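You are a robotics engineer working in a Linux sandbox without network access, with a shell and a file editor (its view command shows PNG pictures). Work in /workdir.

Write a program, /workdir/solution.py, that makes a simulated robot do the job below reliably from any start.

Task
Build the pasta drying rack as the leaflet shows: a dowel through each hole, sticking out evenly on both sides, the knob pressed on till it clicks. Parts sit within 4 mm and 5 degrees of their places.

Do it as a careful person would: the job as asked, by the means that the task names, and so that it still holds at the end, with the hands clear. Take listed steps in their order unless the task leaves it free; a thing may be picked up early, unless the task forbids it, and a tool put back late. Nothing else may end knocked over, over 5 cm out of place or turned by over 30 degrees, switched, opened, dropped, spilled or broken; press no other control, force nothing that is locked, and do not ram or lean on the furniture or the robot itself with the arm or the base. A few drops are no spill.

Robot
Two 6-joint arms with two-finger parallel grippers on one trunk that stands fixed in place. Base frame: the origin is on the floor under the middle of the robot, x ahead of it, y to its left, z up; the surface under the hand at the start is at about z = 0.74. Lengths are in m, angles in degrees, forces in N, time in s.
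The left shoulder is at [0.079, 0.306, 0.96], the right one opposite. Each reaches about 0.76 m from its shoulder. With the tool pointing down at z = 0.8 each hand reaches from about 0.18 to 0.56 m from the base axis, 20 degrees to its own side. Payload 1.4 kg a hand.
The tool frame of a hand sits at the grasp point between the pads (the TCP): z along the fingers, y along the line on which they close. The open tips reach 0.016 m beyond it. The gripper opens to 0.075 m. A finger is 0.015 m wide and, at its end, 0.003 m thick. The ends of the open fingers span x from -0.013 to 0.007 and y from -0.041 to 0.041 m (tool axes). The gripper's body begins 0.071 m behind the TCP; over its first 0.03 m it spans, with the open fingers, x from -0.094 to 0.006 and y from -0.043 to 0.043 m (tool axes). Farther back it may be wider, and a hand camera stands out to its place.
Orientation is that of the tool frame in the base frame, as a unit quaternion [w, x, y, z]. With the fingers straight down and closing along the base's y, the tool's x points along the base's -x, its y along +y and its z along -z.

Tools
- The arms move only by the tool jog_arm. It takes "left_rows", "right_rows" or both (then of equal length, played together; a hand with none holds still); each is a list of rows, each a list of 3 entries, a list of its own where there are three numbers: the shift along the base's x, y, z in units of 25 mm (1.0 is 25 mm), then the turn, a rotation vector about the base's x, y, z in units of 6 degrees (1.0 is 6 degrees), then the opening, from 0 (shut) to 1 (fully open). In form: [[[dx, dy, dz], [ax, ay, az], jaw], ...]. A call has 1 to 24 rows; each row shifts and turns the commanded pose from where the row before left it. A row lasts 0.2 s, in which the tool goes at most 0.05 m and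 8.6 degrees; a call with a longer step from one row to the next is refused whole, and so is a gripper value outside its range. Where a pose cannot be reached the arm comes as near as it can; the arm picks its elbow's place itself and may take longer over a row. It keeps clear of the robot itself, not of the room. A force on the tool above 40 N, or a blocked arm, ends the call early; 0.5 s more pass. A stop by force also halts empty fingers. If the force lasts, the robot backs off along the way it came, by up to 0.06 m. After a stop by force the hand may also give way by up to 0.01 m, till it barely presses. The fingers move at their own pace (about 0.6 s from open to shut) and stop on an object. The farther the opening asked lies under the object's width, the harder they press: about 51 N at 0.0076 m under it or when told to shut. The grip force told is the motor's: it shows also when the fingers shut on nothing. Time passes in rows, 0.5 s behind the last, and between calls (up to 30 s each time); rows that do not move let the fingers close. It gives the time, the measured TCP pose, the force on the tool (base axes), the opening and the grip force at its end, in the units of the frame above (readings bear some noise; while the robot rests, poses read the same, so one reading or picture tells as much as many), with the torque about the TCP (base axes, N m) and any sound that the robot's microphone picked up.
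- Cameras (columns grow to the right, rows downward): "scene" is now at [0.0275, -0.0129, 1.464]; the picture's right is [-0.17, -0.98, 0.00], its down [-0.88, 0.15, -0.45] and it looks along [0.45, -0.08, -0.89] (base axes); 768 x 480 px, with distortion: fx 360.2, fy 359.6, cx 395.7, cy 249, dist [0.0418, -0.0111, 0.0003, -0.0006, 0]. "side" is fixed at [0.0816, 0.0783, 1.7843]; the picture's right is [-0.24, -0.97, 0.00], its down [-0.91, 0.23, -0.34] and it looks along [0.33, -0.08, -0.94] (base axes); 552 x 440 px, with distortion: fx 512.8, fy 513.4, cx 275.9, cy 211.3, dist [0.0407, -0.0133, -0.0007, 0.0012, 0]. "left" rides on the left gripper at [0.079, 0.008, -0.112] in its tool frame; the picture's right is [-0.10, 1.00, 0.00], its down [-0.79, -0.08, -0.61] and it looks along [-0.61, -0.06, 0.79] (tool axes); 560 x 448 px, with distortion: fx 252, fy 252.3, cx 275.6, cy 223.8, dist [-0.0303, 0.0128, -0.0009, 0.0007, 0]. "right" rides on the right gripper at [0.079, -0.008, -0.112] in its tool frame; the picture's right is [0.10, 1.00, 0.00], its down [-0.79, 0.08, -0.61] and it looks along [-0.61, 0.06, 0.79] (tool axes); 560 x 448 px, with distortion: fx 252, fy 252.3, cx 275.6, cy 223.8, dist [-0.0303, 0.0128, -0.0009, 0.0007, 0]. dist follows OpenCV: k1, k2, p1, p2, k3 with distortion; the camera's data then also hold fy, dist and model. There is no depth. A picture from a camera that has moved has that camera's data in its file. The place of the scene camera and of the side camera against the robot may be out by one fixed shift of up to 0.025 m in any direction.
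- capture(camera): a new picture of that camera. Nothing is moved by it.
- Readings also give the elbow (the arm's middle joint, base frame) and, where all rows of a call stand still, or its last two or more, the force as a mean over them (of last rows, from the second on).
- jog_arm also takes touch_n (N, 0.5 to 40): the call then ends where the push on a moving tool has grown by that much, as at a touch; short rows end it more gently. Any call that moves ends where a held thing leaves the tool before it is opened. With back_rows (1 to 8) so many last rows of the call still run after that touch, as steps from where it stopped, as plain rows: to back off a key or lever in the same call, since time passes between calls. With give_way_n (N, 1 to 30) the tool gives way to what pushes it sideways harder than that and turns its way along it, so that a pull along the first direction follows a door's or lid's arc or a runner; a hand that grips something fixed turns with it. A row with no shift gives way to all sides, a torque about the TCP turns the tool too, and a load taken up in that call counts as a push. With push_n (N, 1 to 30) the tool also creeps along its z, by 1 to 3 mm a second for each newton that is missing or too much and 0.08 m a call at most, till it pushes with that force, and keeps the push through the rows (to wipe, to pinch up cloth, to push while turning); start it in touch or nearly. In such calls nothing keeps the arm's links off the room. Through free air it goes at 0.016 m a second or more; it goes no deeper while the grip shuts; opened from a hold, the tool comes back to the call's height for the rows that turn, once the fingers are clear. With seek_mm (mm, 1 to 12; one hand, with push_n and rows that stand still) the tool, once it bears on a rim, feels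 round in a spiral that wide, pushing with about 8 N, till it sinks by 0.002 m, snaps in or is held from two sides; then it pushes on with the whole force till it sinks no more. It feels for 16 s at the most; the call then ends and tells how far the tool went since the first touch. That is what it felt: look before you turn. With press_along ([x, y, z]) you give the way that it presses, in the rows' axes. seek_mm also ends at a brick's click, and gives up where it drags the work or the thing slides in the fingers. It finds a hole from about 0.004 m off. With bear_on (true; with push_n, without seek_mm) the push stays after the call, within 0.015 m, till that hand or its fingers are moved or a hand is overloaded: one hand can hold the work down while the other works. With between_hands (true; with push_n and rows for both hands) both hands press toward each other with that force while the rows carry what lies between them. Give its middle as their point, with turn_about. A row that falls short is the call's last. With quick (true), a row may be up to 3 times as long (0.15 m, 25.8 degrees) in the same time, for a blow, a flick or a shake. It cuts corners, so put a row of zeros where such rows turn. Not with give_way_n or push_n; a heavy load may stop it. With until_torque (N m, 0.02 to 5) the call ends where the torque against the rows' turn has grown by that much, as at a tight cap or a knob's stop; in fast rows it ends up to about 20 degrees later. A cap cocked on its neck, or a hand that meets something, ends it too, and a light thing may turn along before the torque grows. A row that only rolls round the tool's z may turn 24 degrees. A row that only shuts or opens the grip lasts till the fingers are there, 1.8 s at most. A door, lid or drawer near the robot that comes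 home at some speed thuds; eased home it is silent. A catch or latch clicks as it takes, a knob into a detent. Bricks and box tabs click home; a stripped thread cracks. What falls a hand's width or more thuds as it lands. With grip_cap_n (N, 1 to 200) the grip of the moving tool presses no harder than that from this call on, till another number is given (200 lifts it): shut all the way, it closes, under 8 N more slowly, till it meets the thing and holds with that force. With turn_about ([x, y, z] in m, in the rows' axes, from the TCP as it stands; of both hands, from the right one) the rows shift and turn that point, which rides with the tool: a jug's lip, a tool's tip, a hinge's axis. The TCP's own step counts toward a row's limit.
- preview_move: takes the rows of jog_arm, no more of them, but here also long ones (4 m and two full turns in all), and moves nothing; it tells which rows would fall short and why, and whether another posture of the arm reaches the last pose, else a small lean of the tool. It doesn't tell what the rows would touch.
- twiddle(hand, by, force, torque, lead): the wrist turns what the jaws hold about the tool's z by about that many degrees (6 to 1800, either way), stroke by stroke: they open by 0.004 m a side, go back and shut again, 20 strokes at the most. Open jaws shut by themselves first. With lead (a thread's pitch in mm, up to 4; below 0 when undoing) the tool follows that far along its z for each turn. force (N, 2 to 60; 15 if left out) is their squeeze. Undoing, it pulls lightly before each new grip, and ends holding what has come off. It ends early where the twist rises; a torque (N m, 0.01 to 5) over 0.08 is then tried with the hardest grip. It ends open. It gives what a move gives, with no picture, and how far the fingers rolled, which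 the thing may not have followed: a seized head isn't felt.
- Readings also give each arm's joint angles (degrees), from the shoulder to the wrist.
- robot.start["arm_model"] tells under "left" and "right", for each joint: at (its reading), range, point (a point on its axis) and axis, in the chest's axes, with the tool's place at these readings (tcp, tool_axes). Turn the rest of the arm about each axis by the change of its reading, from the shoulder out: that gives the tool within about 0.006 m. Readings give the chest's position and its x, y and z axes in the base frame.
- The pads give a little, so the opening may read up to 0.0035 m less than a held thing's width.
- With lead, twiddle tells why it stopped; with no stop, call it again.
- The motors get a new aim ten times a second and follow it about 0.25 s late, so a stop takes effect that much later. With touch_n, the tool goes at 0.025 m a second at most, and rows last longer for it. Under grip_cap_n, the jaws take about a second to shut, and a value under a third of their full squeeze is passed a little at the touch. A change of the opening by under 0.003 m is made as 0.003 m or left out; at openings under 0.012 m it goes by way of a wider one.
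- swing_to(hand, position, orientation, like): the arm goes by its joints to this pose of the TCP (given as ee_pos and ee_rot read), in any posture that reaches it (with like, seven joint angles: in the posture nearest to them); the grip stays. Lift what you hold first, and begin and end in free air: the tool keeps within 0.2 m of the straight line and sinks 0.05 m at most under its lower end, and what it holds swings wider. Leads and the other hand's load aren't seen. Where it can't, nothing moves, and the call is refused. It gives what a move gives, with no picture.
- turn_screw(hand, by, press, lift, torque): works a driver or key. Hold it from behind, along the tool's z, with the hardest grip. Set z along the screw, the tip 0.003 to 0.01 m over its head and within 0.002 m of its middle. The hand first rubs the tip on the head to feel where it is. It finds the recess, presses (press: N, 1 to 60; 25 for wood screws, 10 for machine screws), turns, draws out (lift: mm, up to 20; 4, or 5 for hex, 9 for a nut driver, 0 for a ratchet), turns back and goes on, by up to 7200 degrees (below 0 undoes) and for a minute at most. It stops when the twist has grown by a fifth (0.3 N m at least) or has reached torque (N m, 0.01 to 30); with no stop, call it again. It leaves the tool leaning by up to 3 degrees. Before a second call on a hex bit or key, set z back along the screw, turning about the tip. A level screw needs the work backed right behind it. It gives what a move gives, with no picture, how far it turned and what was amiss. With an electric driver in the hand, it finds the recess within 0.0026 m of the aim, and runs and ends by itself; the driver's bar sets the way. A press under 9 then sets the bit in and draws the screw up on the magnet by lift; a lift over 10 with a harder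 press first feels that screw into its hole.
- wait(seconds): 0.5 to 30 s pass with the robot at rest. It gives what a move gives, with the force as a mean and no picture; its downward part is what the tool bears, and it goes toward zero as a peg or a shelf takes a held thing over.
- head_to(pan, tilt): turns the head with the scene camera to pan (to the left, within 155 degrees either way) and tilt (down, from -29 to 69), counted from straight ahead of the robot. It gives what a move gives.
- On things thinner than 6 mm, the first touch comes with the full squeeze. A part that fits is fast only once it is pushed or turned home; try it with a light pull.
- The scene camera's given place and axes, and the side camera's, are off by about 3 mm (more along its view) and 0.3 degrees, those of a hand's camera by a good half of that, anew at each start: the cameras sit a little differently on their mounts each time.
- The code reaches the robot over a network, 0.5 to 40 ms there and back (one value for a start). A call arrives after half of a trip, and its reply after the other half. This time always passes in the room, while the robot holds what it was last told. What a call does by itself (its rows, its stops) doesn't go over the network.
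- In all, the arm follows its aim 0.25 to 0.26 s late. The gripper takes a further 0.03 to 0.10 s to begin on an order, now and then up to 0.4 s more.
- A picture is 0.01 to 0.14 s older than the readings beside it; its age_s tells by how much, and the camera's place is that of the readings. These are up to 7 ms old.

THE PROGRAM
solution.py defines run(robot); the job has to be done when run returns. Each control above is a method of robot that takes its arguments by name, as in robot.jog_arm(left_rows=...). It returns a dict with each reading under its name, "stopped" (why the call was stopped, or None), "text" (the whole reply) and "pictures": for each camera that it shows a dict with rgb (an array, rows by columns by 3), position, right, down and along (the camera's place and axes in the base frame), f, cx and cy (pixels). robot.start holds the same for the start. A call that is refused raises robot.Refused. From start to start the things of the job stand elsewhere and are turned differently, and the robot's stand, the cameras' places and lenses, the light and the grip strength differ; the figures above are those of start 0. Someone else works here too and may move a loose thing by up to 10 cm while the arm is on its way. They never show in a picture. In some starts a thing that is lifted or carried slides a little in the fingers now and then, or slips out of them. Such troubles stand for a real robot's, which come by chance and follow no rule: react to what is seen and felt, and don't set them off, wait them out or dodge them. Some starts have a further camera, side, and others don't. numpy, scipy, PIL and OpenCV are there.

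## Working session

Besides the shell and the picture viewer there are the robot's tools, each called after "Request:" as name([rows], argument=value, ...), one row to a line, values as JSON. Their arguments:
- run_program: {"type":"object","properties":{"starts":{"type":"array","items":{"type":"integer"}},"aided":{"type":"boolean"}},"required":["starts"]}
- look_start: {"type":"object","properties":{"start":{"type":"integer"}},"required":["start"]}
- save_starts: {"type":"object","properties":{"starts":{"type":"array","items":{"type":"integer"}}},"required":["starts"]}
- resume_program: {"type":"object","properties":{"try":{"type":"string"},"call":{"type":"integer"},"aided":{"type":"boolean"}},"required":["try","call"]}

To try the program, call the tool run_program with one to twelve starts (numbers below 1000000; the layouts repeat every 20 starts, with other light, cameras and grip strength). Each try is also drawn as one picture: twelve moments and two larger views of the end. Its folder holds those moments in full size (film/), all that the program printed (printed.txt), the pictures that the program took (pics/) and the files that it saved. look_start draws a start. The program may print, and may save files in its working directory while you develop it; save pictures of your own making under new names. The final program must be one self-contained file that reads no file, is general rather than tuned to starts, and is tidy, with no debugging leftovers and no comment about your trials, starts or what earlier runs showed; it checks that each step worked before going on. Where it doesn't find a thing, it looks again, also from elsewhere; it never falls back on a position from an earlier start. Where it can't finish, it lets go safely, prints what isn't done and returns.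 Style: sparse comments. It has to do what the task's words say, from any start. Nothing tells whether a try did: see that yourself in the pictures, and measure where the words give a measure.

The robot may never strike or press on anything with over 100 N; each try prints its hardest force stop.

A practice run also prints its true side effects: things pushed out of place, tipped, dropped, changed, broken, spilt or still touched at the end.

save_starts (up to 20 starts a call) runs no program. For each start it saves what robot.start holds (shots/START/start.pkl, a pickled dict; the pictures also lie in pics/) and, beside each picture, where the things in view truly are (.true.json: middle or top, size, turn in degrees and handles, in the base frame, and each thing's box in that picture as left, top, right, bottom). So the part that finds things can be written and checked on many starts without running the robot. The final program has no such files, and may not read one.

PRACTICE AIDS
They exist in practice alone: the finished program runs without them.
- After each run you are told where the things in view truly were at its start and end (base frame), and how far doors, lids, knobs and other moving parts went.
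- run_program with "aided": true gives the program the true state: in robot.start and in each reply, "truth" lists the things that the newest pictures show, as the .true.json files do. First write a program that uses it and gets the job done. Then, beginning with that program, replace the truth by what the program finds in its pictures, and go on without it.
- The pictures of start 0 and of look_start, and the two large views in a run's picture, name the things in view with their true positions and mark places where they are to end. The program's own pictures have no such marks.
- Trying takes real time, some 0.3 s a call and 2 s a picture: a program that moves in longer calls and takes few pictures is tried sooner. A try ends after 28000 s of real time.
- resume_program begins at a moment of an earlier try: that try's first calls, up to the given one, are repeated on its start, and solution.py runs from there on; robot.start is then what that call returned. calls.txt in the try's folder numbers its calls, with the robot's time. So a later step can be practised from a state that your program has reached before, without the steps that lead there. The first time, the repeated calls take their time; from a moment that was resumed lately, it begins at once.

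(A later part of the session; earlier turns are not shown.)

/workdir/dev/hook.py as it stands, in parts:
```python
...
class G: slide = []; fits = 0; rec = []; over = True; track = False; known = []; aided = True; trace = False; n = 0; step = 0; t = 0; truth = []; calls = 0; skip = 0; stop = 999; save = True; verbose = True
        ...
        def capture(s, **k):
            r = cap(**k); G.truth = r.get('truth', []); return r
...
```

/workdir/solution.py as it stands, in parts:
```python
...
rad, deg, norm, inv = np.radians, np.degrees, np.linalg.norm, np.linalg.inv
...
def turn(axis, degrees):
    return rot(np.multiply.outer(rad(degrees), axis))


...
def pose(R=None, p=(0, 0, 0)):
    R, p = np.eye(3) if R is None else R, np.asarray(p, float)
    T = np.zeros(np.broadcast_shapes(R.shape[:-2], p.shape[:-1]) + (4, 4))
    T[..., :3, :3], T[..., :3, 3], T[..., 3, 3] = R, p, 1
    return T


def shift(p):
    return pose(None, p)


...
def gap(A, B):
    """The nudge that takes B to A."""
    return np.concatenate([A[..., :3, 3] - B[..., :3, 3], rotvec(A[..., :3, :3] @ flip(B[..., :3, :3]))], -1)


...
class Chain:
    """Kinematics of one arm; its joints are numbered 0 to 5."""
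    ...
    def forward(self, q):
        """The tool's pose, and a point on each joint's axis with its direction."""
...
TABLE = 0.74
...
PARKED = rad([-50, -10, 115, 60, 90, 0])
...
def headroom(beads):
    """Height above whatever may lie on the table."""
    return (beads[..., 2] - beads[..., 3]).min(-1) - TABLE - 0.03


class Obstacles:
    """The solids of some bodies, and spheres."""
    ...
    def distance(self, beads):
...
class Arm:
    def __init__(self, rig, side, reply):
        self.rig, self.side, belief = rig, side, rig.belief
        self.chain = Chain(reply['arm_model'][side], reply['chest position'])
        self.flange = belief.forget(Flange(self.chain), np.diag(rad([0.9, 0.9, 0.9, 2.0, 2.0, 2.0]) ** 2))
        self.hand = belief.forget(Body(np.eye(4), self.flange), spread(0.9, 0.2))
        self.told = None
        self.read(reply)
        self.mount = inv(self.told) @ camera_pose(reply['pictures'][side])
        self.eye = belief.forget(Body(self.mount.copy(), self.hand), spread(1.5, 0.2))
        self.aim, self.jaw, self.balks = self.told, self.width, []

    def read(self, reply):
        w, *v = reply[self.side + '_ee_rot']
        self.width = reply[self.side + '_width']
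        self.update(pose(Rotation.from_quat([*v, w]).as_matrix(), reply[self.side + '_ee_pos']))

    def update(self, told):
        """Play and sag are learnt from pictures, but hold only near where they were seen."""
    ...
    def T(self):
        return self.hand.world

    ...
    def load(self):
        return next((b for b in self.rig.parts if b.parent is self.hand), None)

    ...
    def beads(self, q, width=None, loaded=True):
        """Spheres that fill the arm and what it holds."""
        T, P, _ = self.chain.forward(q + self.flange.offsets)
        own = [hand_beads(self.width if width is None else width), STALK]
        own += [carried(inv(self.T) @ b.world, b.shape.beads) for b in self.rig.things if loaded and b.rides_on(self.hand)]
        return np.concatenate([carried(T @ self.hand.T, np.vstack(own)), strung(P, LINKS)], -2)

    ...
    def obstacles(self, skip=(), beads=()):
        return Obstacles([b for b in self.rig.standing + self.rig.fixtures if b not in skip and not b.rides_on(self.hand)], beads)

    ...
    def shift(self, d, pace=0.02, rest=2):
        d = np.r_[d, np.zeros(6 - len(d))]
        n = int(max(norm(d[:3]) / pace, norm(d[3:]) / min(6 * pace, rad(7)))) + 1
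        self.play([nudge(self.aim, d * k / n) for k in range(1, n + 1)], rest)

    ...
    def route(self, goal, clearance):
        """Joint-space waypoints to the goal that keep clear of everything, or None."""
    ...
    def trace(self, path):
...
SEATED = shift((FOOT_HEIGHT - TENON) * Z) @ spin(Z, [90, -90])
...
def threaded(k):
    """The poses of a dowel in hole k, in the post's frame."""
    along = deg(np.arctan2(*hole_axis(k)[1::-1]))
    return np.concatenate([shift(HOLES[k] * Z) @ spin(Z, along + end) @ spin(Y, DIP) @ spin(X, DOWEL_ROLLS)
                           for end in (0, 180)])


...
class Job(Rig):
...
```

```bash
cd /workdir && cat > dev/an63.py <<'E'
import pickle,sys
exec(open('/workdir/solution.py').read())
st=pickle.load(open('/workdir/shots/63/start.pkl','rb'))
class R:
    start=st
    class Refused(Exception): pass
J=Job(R)
a=J.arms[0]
J.missing=[]
J.foot.T=pose(turn(Z,45),[0.328,-0.07,TABLE]); J.post.parent,J.post.T=J.foot,SEATED[0]
for k,d in enumerate(J.dowels): d.parent,d.T=J.post,threaded(k)[0]
J.knob.T=shift([0.449,0.056,0.756])
goal=rad([21.3,44.4,86.6,41.4,45.8,-80.7])
for arm in J.arms: arm.update(arm.chain.forward(PARKED)[0]); arm.aim=arm.told
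a.jaw=0.055
Q=np.linspace(PARKED,goal,23)
ob=Obstacles([J.knob]); oa=a.obstacles([J.knob])
for q in Q:
    b=a.beads(q,0.055); T=a.chain.forward(q)[0]
    d=norm(b[:,:3]-J.knob.place,axis=1)-b[:,3]-0.016
    print(T[:3,3].round(3), 'knob',round(d.min(),3),d.argmin(),'head',round(headroom(b),3),'other',round(float(oa.distance(b)),3))
p=a.route(goal,0.022); print([deg(x).round(0) for x in p], len(a.trace(p)))
E
python dev/an63.py
```

```text
[0.218 0.489 0.971] knob 0.485 8 head 0.187 other 0.129
[0.237 0.484 0.967] knob 0.471 8 head 0.183 other 0.133
[0.257 0.479 0.964] knob 0.456 8 head 0.178 other 0.139
[0.276 0.471 0.959] knob 0.441 8 head 0.173 other 0.148
[0.295 0.462 0.954] knob 0.424 8 head 0.168 other 0.159
[0.314 0.452 0.949] knob 0.407 8 head 0.162 other 0.162
[0.333 0.44  0.943] knob 0.39 8 head 0.156 other 0.159
[0.351 0.426 0.937] knob 0.371 8 head 0.15 other 0.158
[0.368 0.41  0.931] knob 0.351 8 head 0.143 other 0.159
[0.385 0.393 0.924] knob 0.331 8 head 0.136 other 0.162
[0.4   0.374 0.917] knob 0.31 8 head 0.129 other 0.159
[0.414 0.353 0.909] knob 0.288 8 head 0.122 other 0.152
[0.427 0.331 0.902] knob 0.265 8 head 0.114 other 0.144
[0.438 0.308 0.893] knob 0.242 8 head 0.106 other 0.136
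[0.448 0.283 0.885] knob 0.218 8 head 0.098 other 0.128
[0.456 0.257 0.876] knob 0.193 8 head 0.09 other 0.12
[0.462 0.23  0.867] knob 0.168 8 head 0.081 other 0.111
[0.465 0.203 0.858] knob 0.142 8 head 0.073 other 0.103
[0.467 0.174 0.849] knob 0.117 8 head 0.064 other 0.094
[0.466 0.145 0.84 ] knob 0.091 8 head 0.056 other 0.072
[0.463 0.116 0.83 ] knob 0.067 8 head 0.047 other 0.049
[0.458 0.086 0.82 ] knob 0.047 8 head 0.039 other 0.028
[0.45  0.057 0.811] knob 0.035 8 head 0.029 other 0.016
[array([ 21.,  44.,  87.,  41.,  46., -81.])] 22
```

```bash
cd /workdir; diff dev/src_064/f_job.py src/f_job.py | head -220; diff dev/src_064/e_rig.py src/e_rig.py; diff dev/src_064/c_find.py src/c_find.py; diff dev/src_064/b_vision.py src/b_vision.py
```

```text
11d10
< KNOB_LIES = np.concatenate([np.eye(4)[None], spin(Z, np.arange(0, 360, 10)) @ spin(Y, TOPPLED)])
32c31
<         self.homes, self.clicked, self.first = {}, False, self.arms[0]
---
>         self.homes, self.spot, self.first, self.clicked = {}, None, self.arms[0], False
133,134c132,133
<         hard_to_see = self.holes + [arm.load for arm in self.arms if arm.load is self.knob]
<         astray = [b for b in astray if b in sliding or b.parent is not self.post and b.shape is DOWEL or b not in hard_to_see]
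---
>         hard_to_see = [d for d in self.dowels if d.parent is self.post] + [a.load for a in self.arms if a.load is self.knob]
>         astray = [b for b in astray if b in sliding or b not in hard_to_see]
140a140,147
>     def mind_foot(self, arm, body):
>         """Before going down to or with another part, see that nobody has moved the loose foot."""
>         place = self.foot.place
>         if body is not self.foot and self.foot in self.things and not self.rack:
>             self.confirm([arm, None], [self.foot])
>             if norm(self.foot.place - place) > 0.015:
>                 raise Trouble('the foot was moved')
> 
156a164
>         self.mind_foot(arm, body)
189a198
>         self.mind_foot(arm, body)
323a333
>         self.mind_foot(arm, body)
364,399d373
<     def knob_lie(self):
<         """Look from above whether the knob stands, or which way it has toppled."""
<         knob, misfit, last = self.knob, 0, -Z
<         arm, Q, eyes = max(((arm, *arm.viewpoints(knob.place, 0.14, 0.24)) for arm in self.arms),
<                            key=lambda option: unit(option[2] - knob.place)[:, 2].max(initial=0))
<         sides = unit(eyes - knob.place)
<         arm.other.park()
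<         for _ in range(3):
<             last = sides[arm.visit(Q, 2 * sides[:, 2] + np.minimum(norm(sides - last, axis=1), 0.5))]
<             self.confirm([arm], [knob])
<             misfit = misfit + knob_misfit(self.picture(arm), knob, KNOB_LIES[:, :3, 2], self.things)
<         return np.argmin(misfit * np.where(KNOB_LIES[:, 2, 2] > 0.9, 0.85, 1))
< 
<     def right_knob(self):
<         """Stand a toppled knob up; where the wrist can't, it is first laid down pointing another way."""
<         knob, turns = self.knob, HANDLING[KNOB].turns
< 
<         def ease(via):
<             with self.belief.supposing():
<                 there = self.plan([knob], None, via @ turns).comfort
<                 knob.T = via
<                 return min(there, self.plan([knob], None, place @ turns).comfort)
< 
<         for _ in range(6):
<             if knob not in self.upset or knob not in self.things:
<                 return
<             self.empty_hands()
<             lie, knob.T = self.knob_lie(), shift(knob.place)
<             if lie == 0:
<                 return self.upset.discard(knob)
<             place = self.knob_place(self.foot.T)
<             place, knob.T = knob.T if place is None else place, knob.T @ KNOB_LIES[lie]
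<             direct = self.plan([knob], None, place @ turns).comfort > 3
<             self.move(knob, place if direct else max(place @ KNOB_LIES[1::2], key=ease))
<         raise Trouble('the knob lies on its side')
< 
403,407c377,384
<         grasp = self.post.world @ HANDLING[POST].grasps.reshape(4, 4, -1, 4, 4)[:, 1, 2]
<         grasp = grasp[grasp[:, 2, 2].argmin()]
<         places = self.post.T @ shift(-np.outer([0.06, 0.045, 0.03], Z))
<         places = places[self.footing(self.post, places) > 0]
<         if len(places) and max(arm.chain.margin(arm.joints(grasp)) for arm in self.arms) < 0:
---
>         for _ in range(3):
>             self.require([self.post])
>             grasp = self.post.world @ HANDLING[POST].grasps.reshape(4, 4, -1, 4, 4)[:, 1, 2]
>             grasp = grasp[grasp[:, 2, 2].argmin()]
>             places = self.post.T @ shift(-np.outer([0.06, 0.045, 0.03], Z))
>             places = places[self.footing(self.post, places) > 0]
>             if len(places) == 0 or max(arm.chain.margin(arm.joints(grasp)) for arm in self.arms) >= 0:
>                 return
413d389
<         self.right_knob()
414a391
>         self.spot = spot[:3, 3]
423c400
<         if norm(self.foot.place - spot[:3, 3]) > 0.01 or abs(self.foot.T[:3, 0] @ spot[:3, 1]) > 0.1:
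---
>         if norm(self.foot.place - self.spot) > 0.01 or abs(self.foot.T[:3, 0] @ spot[:3, 1]) > 0.1:
428d404
<         self.right_knob()
438a415,416
>         if norm(self.foot.place - self.spot) > 0.02 or self.plan([self.post], self.foot, SEATED).comfort <= 0:
>             self.place_foot()
608d585
<         self.right_knob()
21c21
<     KNOB: Handling('knob', grasps_from_above([0 * X], (0, 10, 20, 25, 30, 35, 40, 45, TOPPLED, -TOPPLED), 0.005),
---
>     KNOB: Handling('knob', grasps_from_above([0 * X], (0, 10, 20, 25, 30, 35, 40, 45), 0.005),
47c47
<         self.scene_eye, self.sounds, self.upset = None, [], set()
---
>         self.scene_eye, self.sounds = None, []
67d66
<         self.upset.add(body)
11d10
< TOPPLED = 79  # degrees; the knob's lean when it lies on its side
227,231d225
<     def rays(self, uv):
<         K = np.array([[self.f[0], 0, self.c[0]], [0, self.f[1], self.c[1]], [0, 0, 1]])
<         n = cv2.undistortPoints(np.array(uv, float).reshape(-1, 1, 2), K, self.dist)[:, 0]
<         return unit(np.c_[n, np.ones(len(n))] @ self.eye.world[:3, :3].T)
< 
289a284
>         own[:, 3:] = np.maximum(own[:, 3:], own[:, :-3] * (self.colour == RED)[:, None])  # the knob's dark rim blurs to grey
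516,533d510
< 
< 
< def knob_misfit(view, knob, axes, others):
<     """How badly the knob's outline agrees with its top pointing along each of the axes."""
<     a, ray = np.arange(72) * np.pi / 36, unit(knob.place - view.eye.place)
<     u = unit(np.cross(ray, X + Y))
<     out = np.outer(np.cos(a), u) + np.outer(np.sin(a), np.cross(ray, u))
<     P = knob.place + np.multiply.outer(np.arange(22, 48) / 2000, out)
<     free = view.sees(P[16], 0) & view.within(view.project(P[16]))
<     for other in others:
<         if other is not knob:
<             free &= ~view.blocked(P[16], other)
<     up = axes @ out.T
<     support = (np.stack([np.sqrt(1 - up ** 2), up], -1) @ KNOB_PROFILE).max(-1)
<     radius = (support[:, None] / np.maximum(np.cos(a - a[:, None]), 0.01)).min(-1)
<     miss = (view.sample(view.kinds, view.project(P))[..., RED].sum(0) / 2000 - radius)[:, free]
<     A = np.c_[out, np.ones(len(a))][free]
<     return np.minimum(abs(miss - miss @ A @ np.linalg.pinv(A)), 0.001).sum(1)
```

```bash
cd /workdir && cat src/b_vision.py
```

```text
# ---------------------------------------------------------------- parts and their edges

TABLE = 0.74
FOOT_HALF, FOOT_HEIGHT, MORTISE_HALF = (0.085, 0.065), 0.03, (0.0145, 0.0095)
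POST_HALF, TENON, TENON_HALF, POST_TOP, PIN = 0.014, 0.022, 0.009, 0.272, 0.010
HOLES, HOLE_RADIUS = 0.084 + 0.024 * np.arange(8), 0.0054
DOWEL_HALF, DOWEL_RADIUS, KNOB_RADIUS = 0.14, 0.005, 0.016
KNOB_PROFILE = np.array([[8.9, 13.2, 14.9, 15.7, 14.6, 10.2, 4], [-16, -7, -3, 2, 8, 14, 17]]) / 1000  # radii, heights
WOOD, PALE, RED, DARK, LIGHT = range(5)


def edge_rows(P, T, N1, N2, colour, depth, weight):
    """One row per sample: point, tangent, the normals of both faces, colour, breadth of the faces, weight."""
    n = len(P)
    return np.hstack([np.broadcast_to(v, (n, 3)) for v in (P, T, N1, N2)] + [np.tile([colour, depth, weight], (n, 1))])


def line(a, b, N1, N2, colour, depth, step, weight=1.0):
    a, b = np.asarray(a, float), np.asarray(b, float)
    n = max(3, int(norm(b - a) / step))
    s = np.linspace(0.002, norm(b - a) - 0.002, n)[:, None]
    return edge_rows(a + unit(b - a) * s, unit(b - a), N1, N2, colour, depth, weight)


def ring(centre, normal, radius, colour, depth, inward=False, n=16):
    u = unit(np.cross(normal, X if abs(normal[0]) < 0.8 else Y))
    a = np.arange(n)[:, None] * 2 * np.pi / n
    out = np.cos(a) * u + np.sin(a) * np.cross(normal, u)
    return edge_rows(centre + radius * out, np.cross(normal, out), normal, -out if inward else out, colour, depth, 1.0)


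def box_edges(lo, hi, step):
    rows, size = [], hi - lo
    for k in range(3):
        i, j = (k + 1) % 3, (k + 2) % 3
        for si in (-1, 1):
            for sj in (-1, 1):
                a = np.where(si * np.eye(3)[i] + sj * np.eye(3)[j] > 0, hi, lo)
                rows.append(line(a, a + size[k] * np.eye(3)[k], si * np.eye(3)[i], sj * np.eye(3)[j],
                                 WOOD, min(size[i], size[j]), step if size[k] > 0.05 else 0.004))
    return np.vstack(rows)


class Shape:
    """Fixed edges, boxes (lo, hi), rods (a, b, radius) and knobs (centre, radius); long parts have a spine."""

    def __init__(self, rims=(), cuts=(), boxes=(), rods=(), balls=(), spine=None):
        self.rims, self.cuts, self.boxes, self.rods, self.balls, self.spine = rims, cuts, boxes, rods, balls, spine
        self.swell = 1.0 if rods else 0.5 if balls else 0.2
        self.solids = ([(lo, hi, 0.0) for lo, hi in boxes] + list(rods) + [(c, c, r) for c, r in balls])
        beads = []
        for lo, hi, r in self.solids:
            r, inset = r or 0.7 * min(hi - lo), 0 if r else min(hi - lo) / 2
            grid = [np.linspace(a + inset, b - inset, int((b - a - 2 * inset) / 0.024 + 1.9)) for a, b in zip(lo, hi)]
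            beads += [[*p, r] for p in np.stack(np.meshgrid(*grid), -1).reshape(-1, 3)]
        self.beads = np.array(beads)

    def edges(self, eye, focal):
        """The samples that face the eye; columns 6 to 8 then point away from the material."""
        out = []
        for rows, cut in [(r, False) for r in self.rims] + [(r, True) for r in self.cuts]:
            v = eye - rows[:, :3]
            c1, c2 = (unit(v) * rows[:, 6:9]).sum(1), (unit(v) * rows[:, 9:12]).sum(1)
            rows, scale = rows.copy(), rows[:, 13] * focal / norm(v, axis=1)
            if cut:
                seen = c1 * scale > 2.0
                rows[:, 6:9] = rows[:, 9:12]
            else:
                front, back = np.maximum(c1, c2) * scale, np.minimum(c1, c2) * scale
                seen = (front > 2.0) & ((back < 0.3) | (back > 3.0) & (rows[:, 12] == WOOD))
                rows[:, 14] *= np.where(back > 3.0, 0.6, np.where(np.minimum(abs(c1), abs(c2)) * scale < 3.5, 0.5, 1))
                rows[:, 6:9] += rows[:, 9:12]
            out.append(rows[seen])
        for a, b, radius in self.rods:
            side = unit(np.cross(b - a, eye - a))
            off = np.cross(unit(b - a), np.cross(eye - a, unit(b - a)))
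            k = min(radius / norm(off), 0.9)
            for s in (-1, 1):
                n = s * side * np.sqrt(1 - k * k) + k * unit(off)
                out.append(line(a + radius * n, b + radius * n, n, n, PALE, 2 * radius, 0.005))
        for centre, radius in self.balls:
            k = radius / norm(eye - centre)
            rows = ring(centre, unit(eye - centre), radius, RED, radius, n=56)
            n = rows[:, 9:12] * np.sqrt(1 - k * k) + k * rows[:, 6:9]
            r, z = KNOB_PROFILE[:, np.argmax(np.c_[norm(n[:, :2], axis=1), n[:, 2]] @ KNOB_PROFILE, 1)]
            rows[:, :3], rows[:, 6:9] = np.c_[unit(n[:, :2]) * r[:, None], z], n
            out.append(rows[(z > -radius) & (n[:, 2] < 0.85)])  # the top shines white
        return np.vstack(out)

    def hides(self, eye, P, margin):
        d, hidden = P - eye, np.zeros(len(P), bool)
        for lo, hi in self.boxes:
            t = (np.array([lo - margin, hi + margin])[:, None] - eye) / np.where(abs(d) < 1e-9, 1e-9, d)
            enter, leave = t.min(0).max(1), t.max(0).min(1)
            hidden |= (enter < leave) & (enter < 1) & (leave > 0)
        for a, b, radius in list(self.rods) + [(c, c + 1e-6 * X, r) for c, r in self.balls]:
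            e, w = b - a, eye - a
            dd, de = (d * d).sum(1), d @ e
            s = np.clip((dd * (w @ e) - de * (d @ w)) / (dd * (e @ e) - de * de + 1e-18), 0, 1)
            t = np.clip((s * de - d @ w) / dd, 0, 1)
            hidden |= norm(w + t[:, None] * d - s[:, None] * e, axis=1) < radius + margin
        return hidden


def hole_axis(k):
    return Y if k % 2 == 0 else X


def make_shapes():
    lo, hi = np.array([-FOOT_HALF[0], -FOOT_HALF[1], 0]), np.array([*FOOT_HALF, FOOT_HEIGHT])
    rim = box_edges(lo, hi, 0.008)
    rim[rim[:, 2] < 0.001, 14] = 0.4
    a, b, top = MORTISE_HALF[0] * X, MORTISE_HALF[1] * Y, FOOT_HEIGHT * Z
    cuts = [line(top + s * u - v, top + s * u + v, Z, -s * unit(u), WOOD, 0.018, 0.0025)
            for u, v in ((a, b), (b, a)) for s in (-1, 1)]
    foot = Shape([rim], [np.vstack(cuts)], [(lo, hi)])
    body = np.array([-POST_HALF, -POST_HALF, TENON]), np.array([POST_HALF, POST_HALF, POST_TOP])
    tenon = np.array([-TENON_HALF, -POST_HALF, 0]), np.array([TENON_HALF, POST_HALF, TENON])
    rim, low = box_edges(*body, 0.005), box_edges(*tenon, 0.004)
    rim = rim[(rim[:, 2] > TENON + 0.001) | (abs(rim[:, 0]) > POST_HALF - 0.001)]
    cuts = [ring(z * Z + s * POST_HALF * hole_axis(k), s * hole_axis(k), HOLE_RADIUS, WOOD, 0.009, True)
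            for k, z in enumerate(HOLES) for s in (-1, 1)]
    post = Shape([rim, low[low[:, 2] < TENON - 0.001]], [np.vstack(cuts)], [body, tenon],
                 spine=(Z, 0, POST_TOP, POST_HALF, WOOD))
    ends = [ring(s * DOWEL_HALF * X, s * X, DOWEL_RADIUS - 0.0003, PALE, 0.03) for s in (-1, 1)]
    dowel = Shape(ends, rods=[(-DOWEL_HALF * X, DOWEL_HALF * X, DOWEL_RADIUS)],
                  spine=(X, -DOWEL_HALF, DOWEL_HALF, DOWEL_RADIUS, PALE))
    base = ring(-KNOB_RADIUS * Z, -Z, KNOB_PROFILE[0, 0], RED, 0.02, n=28)
    return foot, post, dowel, Shape([base], balls=[(0.0015 * Z, KNOB_RADIUS - 0.0005)])


FOOT, POST, DOWEL, KNOB = make_shapes()


# ---------------------------------------------------------------- fitting poses to pictures

def spread(mm, degrees, R=None):
    """Covariance of a nudge from its deviations along the columns of R."""
    C = np.diag(np.r_[np.ones(3) * mm / 1000, np.ones(3) * rad(degrees)] ** 2 + 1e-12)
    B = np.kron(np.eye(2), np.eye(3) if R is None else R)
    return B @ C @ B.T


def ramp(v, lo, hi):
    return np.clip((v - lo) / (hi - lo), 0, 1)


def camera_pose(pic):
    return frame(pic['right'], pic['down'], pic['along'], pic['position'])


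def sight(eye, P, beads):
    """By how much the lines from the eye to the points miss the spheres."""
    eye = eye[..., None, :]
    d, c = P - eye, beads[..., :3] - eye
    along, length = d @ flip(c), (d * d).sum(-1)[..., None]
    t = np.clip(along / length, 0, 1)
    miss = np.sqrt(np.maximum((c * c).sum(-1)[..., None, :] - 2 * t * along + t * t * length, 0))
    return (miss - beads[..., None, :, 3]).min(-1)


class Body:
    """A pose in its parent's frame."""

    def __init__(self, T, parent=None, shape=None):
        self.T, self.parent, self.shape, self.basis = T, parent, shape, np.eye(6)

    @property
    def world(self):
        return self.T if self.parent is None else self.parent.world @ self.T

    @property
    def place(self):
        return self.world[:3, 3]

    def rides_on(self, other):
        return self.parent is not None and (self.parent is other or self.parent.rides_on(other))

    def step(self, d):
        self.T = nudge(self.T, d)


class Flange(Body):
    """The end of an arm; what is unknown about it are the offsets of the joints' readings."""

    def __init__(self, chain):
        super().__init__(np.eye(4))
        self.chain, self.q, self.offsets = chain, chain.q0, np.zeros(6)

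    def step(self, d):
        self.offsets = self.offsets + d
        self.T, self.basis = self.chain.forward(self.q + self.offsets)[0], self.chain.jacobian(self.q + self.offsets)


class View:
    """A picture, its colour classes and the body that stands for its camera."""

    def __init__(self, pic, eye, beads, gain=1.0):
        self.eye, self.beads = eye, beads
        self.f, self.c = np.array([pic['f'], pic.get('fy', pic['f'])]), np.array([pic['cx'], pic['cy']])
        self.dist = np.array(pic.get('dist', np.zeros(5)), float)
        self.rgb = cv2.GaussianBlur((np.asarray(pic['rgb'])[..., :3] * gain).astype(np.float32), (0, 0), 0.7)
        self.size = np.array(self.rgb.shape[1::-1])
        log = np.log(self.rgb + 4)
        a, b = log[..., 0] - log[..., 1], log[..., 1] - log[..., 2]
        warm, top = a - 0.45 * b, self.rgb.max(2)
        red = ramp(a - 1.2 * b, 0.22, 0.38)
        wood = ramp(warm, 0.07, 0.14) * (1 - ramp(a - 1.2 * b, 0.3, 0.45))
        pale = ramp(b, 0.12, 0.2) * (1 - ramp(warm, 0.07, 0.14)) * ramp(top, 45, 70) * ramp(a, -0.04, -0.01)
        dark = (1 - ramp(top, 95, 120)) * (1 - ramp(a + b, 0.22, 0.32))
        light = ramp(top, 90, 120) * (1 - ramp(abs(a - 0.02) + abs(b - 0.07), 0.11, 0.19))
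        self.log, self.kinds = log, np.dstack([wood, pale, red, dark, light]).astype(np.float32)

    def project(self, P):
        C = apply(inv(self.eye.world), P)
        z = np.maximum(C[..., 2], 1e-3)
        x, y = C[..., 0] / z, C[..., 1] / z
        k1, k2, p1, p2, k3 = self.dist
        r2 = np.minimum(x * x + y * y, 2.5)
        s = 1 + r2 * (k1 + r2 * (k2 + r2 * k3))
        return np.stack([x * s + 2 * p1 * x * y + p2 * (r2 + 2 * x * x),
                         y * s + p1 * (r2 + 2 * y * y) + 2 * p2 * x * y], -1) * self.f + self.c

    def sees(self, P, margin=-0.004):
        return sight(self.eye.place, P, self.beads) > margin

    def blocked(self, P, other, behind=False):
        """Whether the other body hides the points, or, if asked, stands behind them in the picture."""
        eye, back = self.eye.place, inv(other.world)
        margin = 0.0008 + 1.2 * norm(other.place - eye) / self.f[0]
        return other.shape.hides(apply(back, eye), apply(back, P + 3 * behind * (P - eye)), margin)

    def within(self, uv, border=0):
        return ((uv >= border) & (uv <= self.size - 1 - border)).all(-1)

    @staticmethod
    def sample(image, uv, mode=cv2.INTER_LINEAR):
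        return cv2.remap(image, uv.astype(np.float32), None, mode, borderMode=cv2.BORDER_REPLICATE)


class Outline:
    """The edge samples of one body that a view should show."""

    def __init__(self, view, body, others, border=4):
        self.view, self.body = view, body
        eye, T = view.eye.world[:3, 3], body.world
        rows = body.shape.edges(apply(inv(T), eye), view.f[0])
        P = apply(T, rows[:, :3])
        keep = view.within(view.project(P), border) & ((P - eye) @ view.eye.world[:3, 2] > 0.03) & (P[:, 2] > TABLE - 0.02)
        rows, P = rows[keep], P[keep]
        keep = view.sees(P) & ~body.shape.hides(apply(inv(T), eye), rows[:, :3], -0.0012)
        for other in others:
            if other is not body:
                keep &= ~view.blocked(P, other, other.shape is body.shape)
        rows, P = rows[keep], P[keep]
        self.points, self.colour, self.weight = rows[:, :3], rows[:, 12].astype(int), rows[:, 14]
        self.uv = view.project(P)
        along = unit(view.project(P + 1e-4 * rows[:, 3:6] @ T[:3, :3].T) - self.uv)
        out = view.project(P + 1e-4 * rows[:, 6:9] @ T[:3, :3].T) - self.uv
        n = along[:, ::-1] * [1, -1]
        self.normal = n * np.where((n * out).sum(1) < 0, -1, 1)[:, None]
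        self.depth = rows[:, 13] * view.f[0] / norm(P - eye, axis=1)

    def derive(self):
        """Pixels of the samples, and their derivatives by a nudge of the body."""
        T = self.body.world
        P = apply(T, self.points)
        uv = self.view.project(P)
        D = np.stack([self.view.project(P + 1e-5 * e) - uv for e in (X, Y, Z)], -1) / 1e-5
        return uv, np.concatenate([D, np.cross((P - T[:3, 3])[:, None], D)], 2)

    def measure(self, reach):
        """Seek each sample's edge along its normal, as far as its reach."""
        view, rows, self.reach = self.view, np.arange(len(self.uv)), reach
        s = np.arange(-np.ceil(reach.max()) - 3, np.ceil(reach.max()) + 3.01, 0.5)
        at = self.uv[:, None] + self.normal[:, None] * s[:, None]
        rgb, kinds = view.sample(view.rgb, at, cv2.INTER_CUBIC), view.sample(view.kinds, at)
        light = 255 * (np.maximum(rgb, 0) / 255) ** 1.5
        slope = norm(light[:, 5:-3] - light[:, 3:-5], axis=2)
        step = norm(np.log(np.maximum(rgb[:, 6:-2], 0) + 12) - np.log(np.maximum(rgb[:, 2:-6], 0) + 12), axis=2)
        own = kinds[rows, :, self.colour]
        own[:, 3:] = np.maximum(own[:, 3:], own[:, :-3] * (self.colour == RED)[:, None])  # the knob's dark rim blurs to grey
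        inside = np.maximum(own[:, :-8], own[:, 1:-7])
        plain = 1 - 0.5 * (self.colour == PALE)[:, None] * own[:, 8:] * (step < 0.45)
        s = s[4:-4]
        peak = np.zeros(slope.shape, bool)
        peak[:, 1:-1] = (slope[:, 1:-1] >= slope[:, :-2]) & (slope[:, 1:-1] > slope[:, 2:])
        peak &= abs(s) <= reach[:, None] + 0.5
        k = np.argmax(peak * np.sqrt(np.minimum(step, 0.6)) * inside * plain * np.exp(-0.5 * (s / reach[:, None]) ** 2), 1)
        k = np.clip(k, 1, len(s) - 2)
        a, b, c = (slope[rows, k + d] for d in (-1, 0, 1))
        offset = s[k] + 0.25 * np.clip((a - c) / (a - 2 * b + c - 1e-9), -2, 2)
        self.seen = self.uv + self.normal * offset[:, None]
        self.good = peak[rows, k] & (inside[rows, k] > 0.4) & (step[rows, k] > 0.07)
        self.trust = self.weight * self.good * ramp(step[rows, k], 0.03, 0.2) * plain[rows, k]
        self.polarity = np.clip((rgb[rows, k + 8] - rgb[rows, k]).mean(1) / 100, -1, 1)
        self.covered = kinds[:, len(s) // 2, DARK] > 0.5
        self.covered &= ~self.good

    def equations(self):
        """Normal equations for a nudge of the body. Blur and shading shift and widen an outline as a whole."""
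        uv, J = self.derive()
        A = np.c_[np.einsum('ij,ijk->ik', self.normal, J), self.polarity, self.normal, np.ones(len(uv))]
        miss = ((self.seen - uv) * self.normal).sum(1)
        w = (self.trust / 0.45) ** 2 / (1 + (miss / (0.3 * self.reach)) ** 2) ** 1.5
        H, g = A.T @ (A * w[:, None]), A.T @ (w * miss)
        K = inv(H[6:, 6:] + np.diag(np.array([0.2, 0.12, 0.12, self.body.shape.swell]) ** -2))
        self.hit = self.good & (abs(miss - A[:, 6:] @ K @ g[6:]) < 0.9)
        return H[:6, :6] - H[:6, 6:] @ K @ H[6:, :6], g[:6] - H[:6, 6:] @ K @ g[6:]


class Belief:
    """One Gaussian over the errors of all bodies, arms and cameras: an iterated Kalman filter on picture edges."""

    def __init__(self):
        self.slots, self.C = {}, np.zeros((0, 0))

    def forget(self, body, cov):
        if body not in self.slots:
            self.slots[body] = slice(len(self.C), len(self.C) + 6)
            self.C = np.pad(self.C, (0, 6))
        self.fade(body, 0.0, cov)
        return body

    def fade(self, body, keep, cov):
        s = self.slots[body]
        self.C[s] *= keep
        self.C[:, s] *= keep
        self.C[s, s] += cov

    def loosen(self, body, cov):
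        self.fade(body, 1.0, cov)

    def jacobian(self, body, at):
        J = np.zeros((6, len(self.C)))
        while body is not None:
            if body in self.slots:
                B = np.kron(np.eye(2), body.parent.world[:3, :3] if body.parent else np.eye(3))
                B[:3, 3:] = -skew(at - body.place) @ B[3:, 3:]
                J[:, self.slots[body]] = B @ body.basis
            body = body.parent
        return J

    def between(self, body, other):
        return self.jacobian(body, body.place) - self.jacobian(other, body.place)

    def doubt(self, body, other, at):
        J = (self.jacobian(body, at) - self.jacobian(other, at))[:3]
        return np.sqrt(np.linalg.eigvalsh(J @ self.C @ J.T)[-1])

    def tie(self, body, eye):
        """The body's place was read off this camera's picture, so it shares the camera's error."""
        J, ray, F = self.jacobian(eye, body.place), body.place - eye.place, np.eye(len(self.C))
        F[self.slots[body]][:2] += J[:2] - np.outer(ray[:2] / ray[2], J[2])
        self.C = F @ self.C @ F.T

    def attach(self, body, parent):
        T, P = body.world, parent.world if parent else np.eye(4)
        F = np.eye(len(self.C))
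        F[self.slots[body]] = np.kron(np.eye(2), P[:3, :3].T) @ self.between(body, parent)
        self.C, body.parent, body.T = F @ self.C @ F.T, parent, inv(P) @ T

    def pin(self, rod, other, at, play):
        """Take in that the rod's axis runs through this point of the other body."""
        across = rod.world[:3, 1:3].T
        J = across @ (self.jacobian(rod, at) - self.jacobian(other, at))[:3]
        K = self.C @ J.T @ inv(J @ self.C @ J.T + play ** 2 * np.eye(2))
        self.step(K @ across @ (at - rod.place))
        self.C = self.C - K @ J @ self.C

    def step(self, d):
        for body, s in self.slots.items():
            body.step(d[s])

    def save(self):
        return self.C.copy(), [(b, dict(vars(b))) for b in self.slots]

    def restore(self, saved):
        self.C = saved[0].copy()
        for body, values in saved[1]:
            vars(body).update(values)

    @contextmanager
    def supposing(self):
        saved = self.save()
        try:
            yield
        finally:
            self.restore(saved)

    def root(self):
        size, V = np.linalg.eigh(self.C)
        return V * np.sqrt(np.maximum(size, 0))

    def search(self, view, bodies, others, L, rounds=6, count=700):
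        """Coarse alignment: draw errors from the prior and give the draw that fits the picture best."""
        rng = np.random.default_rng(0)
        outlines = [o for o in (Outline(view, b, others, -15) for b in bodies) if len(o.uv)]
        if not outlines:
            return np.zeros(len(L))
        pick = rng.permutation(sum(len(o.uv) for o in outlines))[:260]
        J = np.concatenate([o.derive()[1] @ (self.between(o.body, view.eye) @ L) for o in outlines])[pick]
        uv, normal, colour, depth, weight = (np.concatenate([getattr(o, k) for o in outlines])[pick]
                                             for k in ('uv', 'normal', 'colour', 'depth', 'weight'))
        _, size, V = np.linalg.svd(np.einsum('ij,ijk->ik', normal, J) / np.sqrt(len(uv)), full_matrices=False)
        V, size = V[size > 0.15], size[size > 0.15]
        if not len(size) or size[0] < 1.0:
            return np.zeros(len(L))
        J = (J @ V.T).astype(np.float32)
        seeds, width = np.zeros((1, len(size))), np.full(len(size), 1.3)
        for tolerance in np.geomspace(np.clip(size[0] * 0.7, 2.0, 8.0), 1.5, rounds):
            z = np.vstack([seeds, seeds[rng.integers(len(seeds), size=count)] + rng.normal(size=(count, len(size))) * width])
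            at = uv + (z.astype(np.float32) @ J.reshape(-1, len(size)).T).reshape(len(z), -1, 2)
            inner = at - normal * np.minimum(tolerance, depth / 2)[:, None]
            outer = at + normal * np.minimum(tolerance, np.maximum(depth / 2, 2.5))[:, None]
            kinds = view.sample(view.kinds, inner)
            contrast = norm(view.sample(view.log, inner) - view.sample(view.log, outer), axis=2)
            match = np.take_along_axis(kinds, colour[None, :, None], 2)[..., 0] * ramp(contrast, 0.05, 0.4)
            match *= 1 - 0.4 * (colour == PALE) * view.sample(view.kinds, outer)[..., PALE]
            match = np.where(view.within(at), np.maximum(match, 0.35 * kinds[..., DARK]), 0.35)
            score = match @ weight / weight.sum() - 0.004 * (z * z).sum(1)
            seeds = z[np.argsort(-score)[:12]]
            width = np.minimum(width, np.maximum(0.8 * tolerance / size, 0.05))
        return V.T @ seeds[0]

    def fit(self, views, bodies, others, reaches=(4, 3, 2, 1.5, 1.5)):
        """Take in what the views show of the bodies, which the others may hide; gives samples on edges and in sight."""
        L, others = self.root(), list(bodies) + [b for b in others if b not in bodies]
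        n, z, free = len(L), np.zeros(len(L)), np.eye(len(L))
        for view in views:
            d = free @ self.search(view, bodies, others, L @ free)
            self.step(L @ d)
            z += d
            H = np.linalg.inv(free @ free.T)
            for o in (Outline(view, b, others) for b in bodies):
                A = np.einsum('ij,ijk->ik', o.normal, o.derive()[1]) @ self.between(o.body, view.eye) @ L
                H += A.T @ A / (0.1 * len(A) + 1)
            free = np.linalg.cholesky(np.linalg.inv(H))
        doubt = free @ free.T
        for reach in reaches:
            outlines = [o for o in (Outline(v, b, others) for v in views for b in bodies) if len(o.uv) > 3]
            for o in outlines:
                A = np.einsum('ij,ijk->ik', o.normal, o.derive()[1]) @ self.between(o.body, o.view.eye) @ L
                o.measure(np.clip(3 * np.sqrt(((A @ doubt) * A).sum(1)), reach, 10))
            for _ in range(2):
                H, g = np.eye(n), -z
                for o in outlines:
                    info, pull = o.equations()
                    B = self.between(o.body, o.view.eye) @ L
                    H, g = H + B.T @ info @ B, g + B.T @ pull
                d = np.linalg.solve(H, g)
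                self.step(L @ d)
                z += d
            doubt = inv(H)
        self.C = L @ doubt @ L.T
        return {b: sum((o.weight @ np.c_[o.hit, ~o.covered] for o in outlines if o.body is b), np.zeros(2)) for b in bodies}


def overshoot(views, body, others):
    """How far a long body has slid along itself, which its long edges don't tell, by where its outline ends."""
    axis, start, end, radius, colour = body.shape.spine
    s, shifts = np.arange(start - 0.08, end + 0.08, 0.001), np.arange(-60, 61)[:, None] / 1000
    P, axis, gain = apply(body.world, np.outer(s, axis)), body.world[:3, :3] @ axis, -60 * abs(shifts[:, 0])
    for view in views:
        ray = P - view.eye.place
        side = unit(np.cross(ray, axis))
        half = radius * (1 if colour == PALE else abs(side @ body.world[:3, :2]).sum(1)[:, None])
        across = half * np.array([-1, -0.55, 0, 0.55, 1]) + norm(ray, axis=1)[:, None] / view.f[0] * [-2, 0, 0, 0, 2]
        uv = view.project(P[:, None] + side[:, None] * across[..., None])
        kinds, log = view.sample(view.kinds, uv), view.sample(view.log, uv)
        inner, outer = kinds[:, 1:4, colour], kinds[:, ::4, colour]
        rims = ramp(norm(log[:, ::4] - log[:, 1:4:2], axis=2), 0.08, 0.25) * (1 - 0.7 * outer)
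        evidence = (inner.min(1) * np.sqrt(abs(rims.prod(1))) + inner.max(1) - 1) * (1 - kinds[:, 1:4, DARK].max(1))
        weight = np.minimum(norm(np.gradient(uv[:, 2], axis=0), axis=1), 1.2)
        weight *= view.within(uv, 2).all(1) & (ray @ view.eye.world[:3, 2] > 0.03) & view.sees(P, 0.003)
        for other in others:
            if other is not body:
                weight *= ~view.blocked(P, other, other.shape is body.shape or colour == WOOD and other.shape is FOOT)
        cap = 0.7 * radius * abs(ray @ axis) / norm(np.cross(ray, axis), axis=1)
        change = 1.0 * ((s > start + shifts - cap) & (s < end + shifts + cap))
        change -= change[len(shifts) // 2]
        gain += change @ (evidence * weight) - 0.25 * abs(change) @ weight
    return shifts[gain.argmax(), 0] if gain.max() > 2 else 0.0


def creep(view, dowel, others):
    """A dowel's slide of a few millimetres, by where its own shading stops; blur cancels out between its two ends."""
    s, across, gain = np.arange(-52, 29)[:, None] / 2000, np.linspace(-0.7, 0.7, 5), 0
    for end in (-1, 1):
        tip, axis = apply(dowel.world, end * DOWEL_HALF * X), end * dowel.world[:3, 0]
        side = np.cross(tip - view.eye.place, axis)
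        slant = (tip - view.eye.place) @ axis / norm(side)
        along = s + DOWEL_RADIUS * slant * np.sqrt(1 - across ** 2)
        P = (tip + np.multiply.outer(along, axis) + np.outer(DOWEL_RADIUS * across, unit(side))).reshape(-1, 3)
        uv, free = view.project(P), view.sees(P, 0) & ((P - view.eye.place) @ view.eye.world[:3, 2] > 0.03)
        for other in others:
            if other is not dowel:
                free &= ~view.blocked(P, other, other.shape is DOWEL)
        uv, free = uv.reshape(-1, 5, 2), (free & view.within(uv, 2)).reshape(-1, 5)
        log, pale = view.sample(view.log, uv), (view.sample(view.kinds, uv)[..., PALE] * free)[:24].mean(0)
        weight = (free * ramp(pale, 0.6, 0.9))[24:]
        if weight.mean() < 0.4 or not -0.1 < slant < 1.5:
            return 0.0
        alike = 1 - 2 * ramp(norm(log[24:] - np.median(log[:24], 0), axis=2), 0.15, 0.45)
        total = np.cumsum((alike * weight).mean(1)) * norm(uv[-1, 2] - uv[-2, 2])
        gain = gain + total[::end] - total[28]
    found = s[24 + gain.argmax(), 0]
    return found if gain.max() > 0.8 and abs(found) > 0.002 else 0.0
```

```bash
cd /workdir && cp dev/final_071.py solution.py && cat >> solution.py <<'E'


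def run(robot):
    import pickle
    st = dict(robot.start)
    model = MODEL
    chain = Chain(model, [-0.0002, 0.0002, 0.9601])
    w, *v = st['left_ee_rot']
    now = pose(Rotation.from_quat([*v, w]).as_matrix(), st['left_ee_pos'])
    leg = chain.forward(np.linspace(PARKED, rad([21.3, 44.4, 86.6, 41.4, 45.8, -80.7]), 22))[0]
    steps = gap(leg[1:], leg[:-1])
    rows = [[(d[:3] / 0.025).tolist(), (deg(d[3:]) / 6).tolist(), 0.055 / 0.075] for d in steps]
    for a, b in [(0, 10), (10, 12), (12, 14)] + [(k, k + 1) for k in range(14, 21)]:
        r = robot.jog_arm(left_rows=rows[a:b])
        t = [t for c in ('scene',) for t in robot.capture(camera=c).get('truth', []) if t['name'] == 'red knob']
        t = t or [t for t in robot.capture(camera='left').get('truth', []) if t['name'] == 'red knob']
        print(b, r['time'], r['left_ee_pos'], [(x['centre'], x['yaw'], x['tilt']) for x in t])
E
python - <<'E'
import pickle
st=pickle.load(open('/workdir/shots/63/start.pkl','rb'))
open('/workdir/solution.py','a').write('\n\nMODEL = '+repr(st['arm_model']['left'])+'\n')
E
python -c "import solution"
```

```text
(no output)
```

Request:
resume_program(try="074_start63", call=890, aided=true)

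```text
start 63: the program ran to its end; ended at 1156 s after 20 calls; force stops 0; side effects: none; picture: runs/078_start63/film.png
truly, at the start (base frame, m): rack foot middle [0.301, -0.052, 0.755], turned 84.0 degrees; rack post middle [0.351, 0.07, 0.754], turned -90.0 degrees; long dowel middle [0.337, 0.28, 0.757], turned 5.0 degrees; long dowel middle [0.341, 0.24, 0.757], turned 5.0 degrees; long dowel middle [0.324, -0.192, 0.757], turned 10.0 degrees; long dowel middle [0.331, -0.231, 0.757], turned 10.0 degrees; long dowel middle [0.345, 0.201, 0.757], turned 5.0 degrees; long dowel middle [0.349, 0.162, 0.757], turned 5.0 degrees; long dowel middle [0.338, -0.27, 0.757], turned 10.0 degrees; long dowel middle [0.345, -0.309, 0.757], turned 10.0 degrees; red knob middle [0.459, -0.068, 0.756], turned -160.0 degrees; dowel rest middle [0.343, 0.221, 0.748], turned -85.0 degrees; dowel rest middle [0.334, -0.25, 0.748], turned -80.0 degrees; long peppermint stick middle [0.465, 0.346, 0.758], turned -90.0 degrees; leaflet middle [0.623, -0.073, 0.873], turned -89.0 degrees; short peppermint stick middle [0.32, 0.462, 0.769], turned -90.0 degrees
truly, at the end (base frame, m): rack foot middle [0.328, -0.07, 0.755], turned 45.0 degrees; rack post middle [0.328, -0.07, 0.889], turned -135.0 degrees; long dowel middle [0.329, -0.069, 0.976], turned 45.0 degrees; long dowel middle [0.328, -0.07, 0.928], turned 45.0 degrees; long dowel middle [0.33, -0.071, 0.856], turned -46.0 degrees; long dowel middle [0.329, -0.07, 0.952], turned -45.0 degrees; long dowel middle [0.327, -0.071, 0.88], turned 45.0 degrees; long dowel middle [0.328, -0.071, 0.832], turned 45.0 degrees; long dowel middle [0.329, -0.07, 0.904], turned -45.0 degrees; long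 dowel middle [0.328, -0.07, 1.0], turned -45.0 degrees; red knob middle [0.447, 0.075, 0.756], turned 178.0 degrees; dowel rest middle [0.343, 0.222, 0.748], turned -84.0 degrees; leaflet middle [0.623, -0.073, 0.873], turned -89.0 degrees; long peppermint stick middle [0.465, 0.346, 0.758], turned -90.0 degrees; dowel rest middle [0.334, -0.249, 0.748], turned -79.0 degrees; gingerbread roof middle [0.465, 0.431, 0.755], turned -90.0 degrees
10 1147.9 [0.4034, 0.3587, 0.9135] [([0.449, 0.056, 0.756], -115.0, 0)]
12 1149.1 [0.4316, 0.3132, 0.8968] [([0.449, 0.056, 0.756], -115.0, 0)]
14 1150.1 [0.4492, 0.261, 0.8782] [([0.449, 0.056, 0.756], -115.0, 0)]
15 1150.9 [0.4577, 0.233, 0.8705] [([0.449, 0.056, 0.756], -115.0, 0)]
16 1151.6 [0.4623, 0.2041, 0.8606] [([0.449, 0.056, 0.756], -115.0, 0)]
17 1152.4 [0.4647, 0.175, 0.8501] [([0.449, 0.056, 0.756], -115.0, 0)]
18 1153.3 [0.4655, 0.1447, 0.8418] [([0.449, 0.056, 0.756], -115.0, 0)]
19 1154.0 [0.4616, 0.1142, 0.8322] [([0.449, 0.056, 0.756], -115.0, 0)]
20 1154.9 [0.4549, 0.0827, 0.8198] [([0.442, 0.074, 0.758], -115.0, 8)]
21 1155.9 [0.4485, 0.0509, 0.8103] [([0.447, 0.075, 0.756], 178.0, 159)]
```

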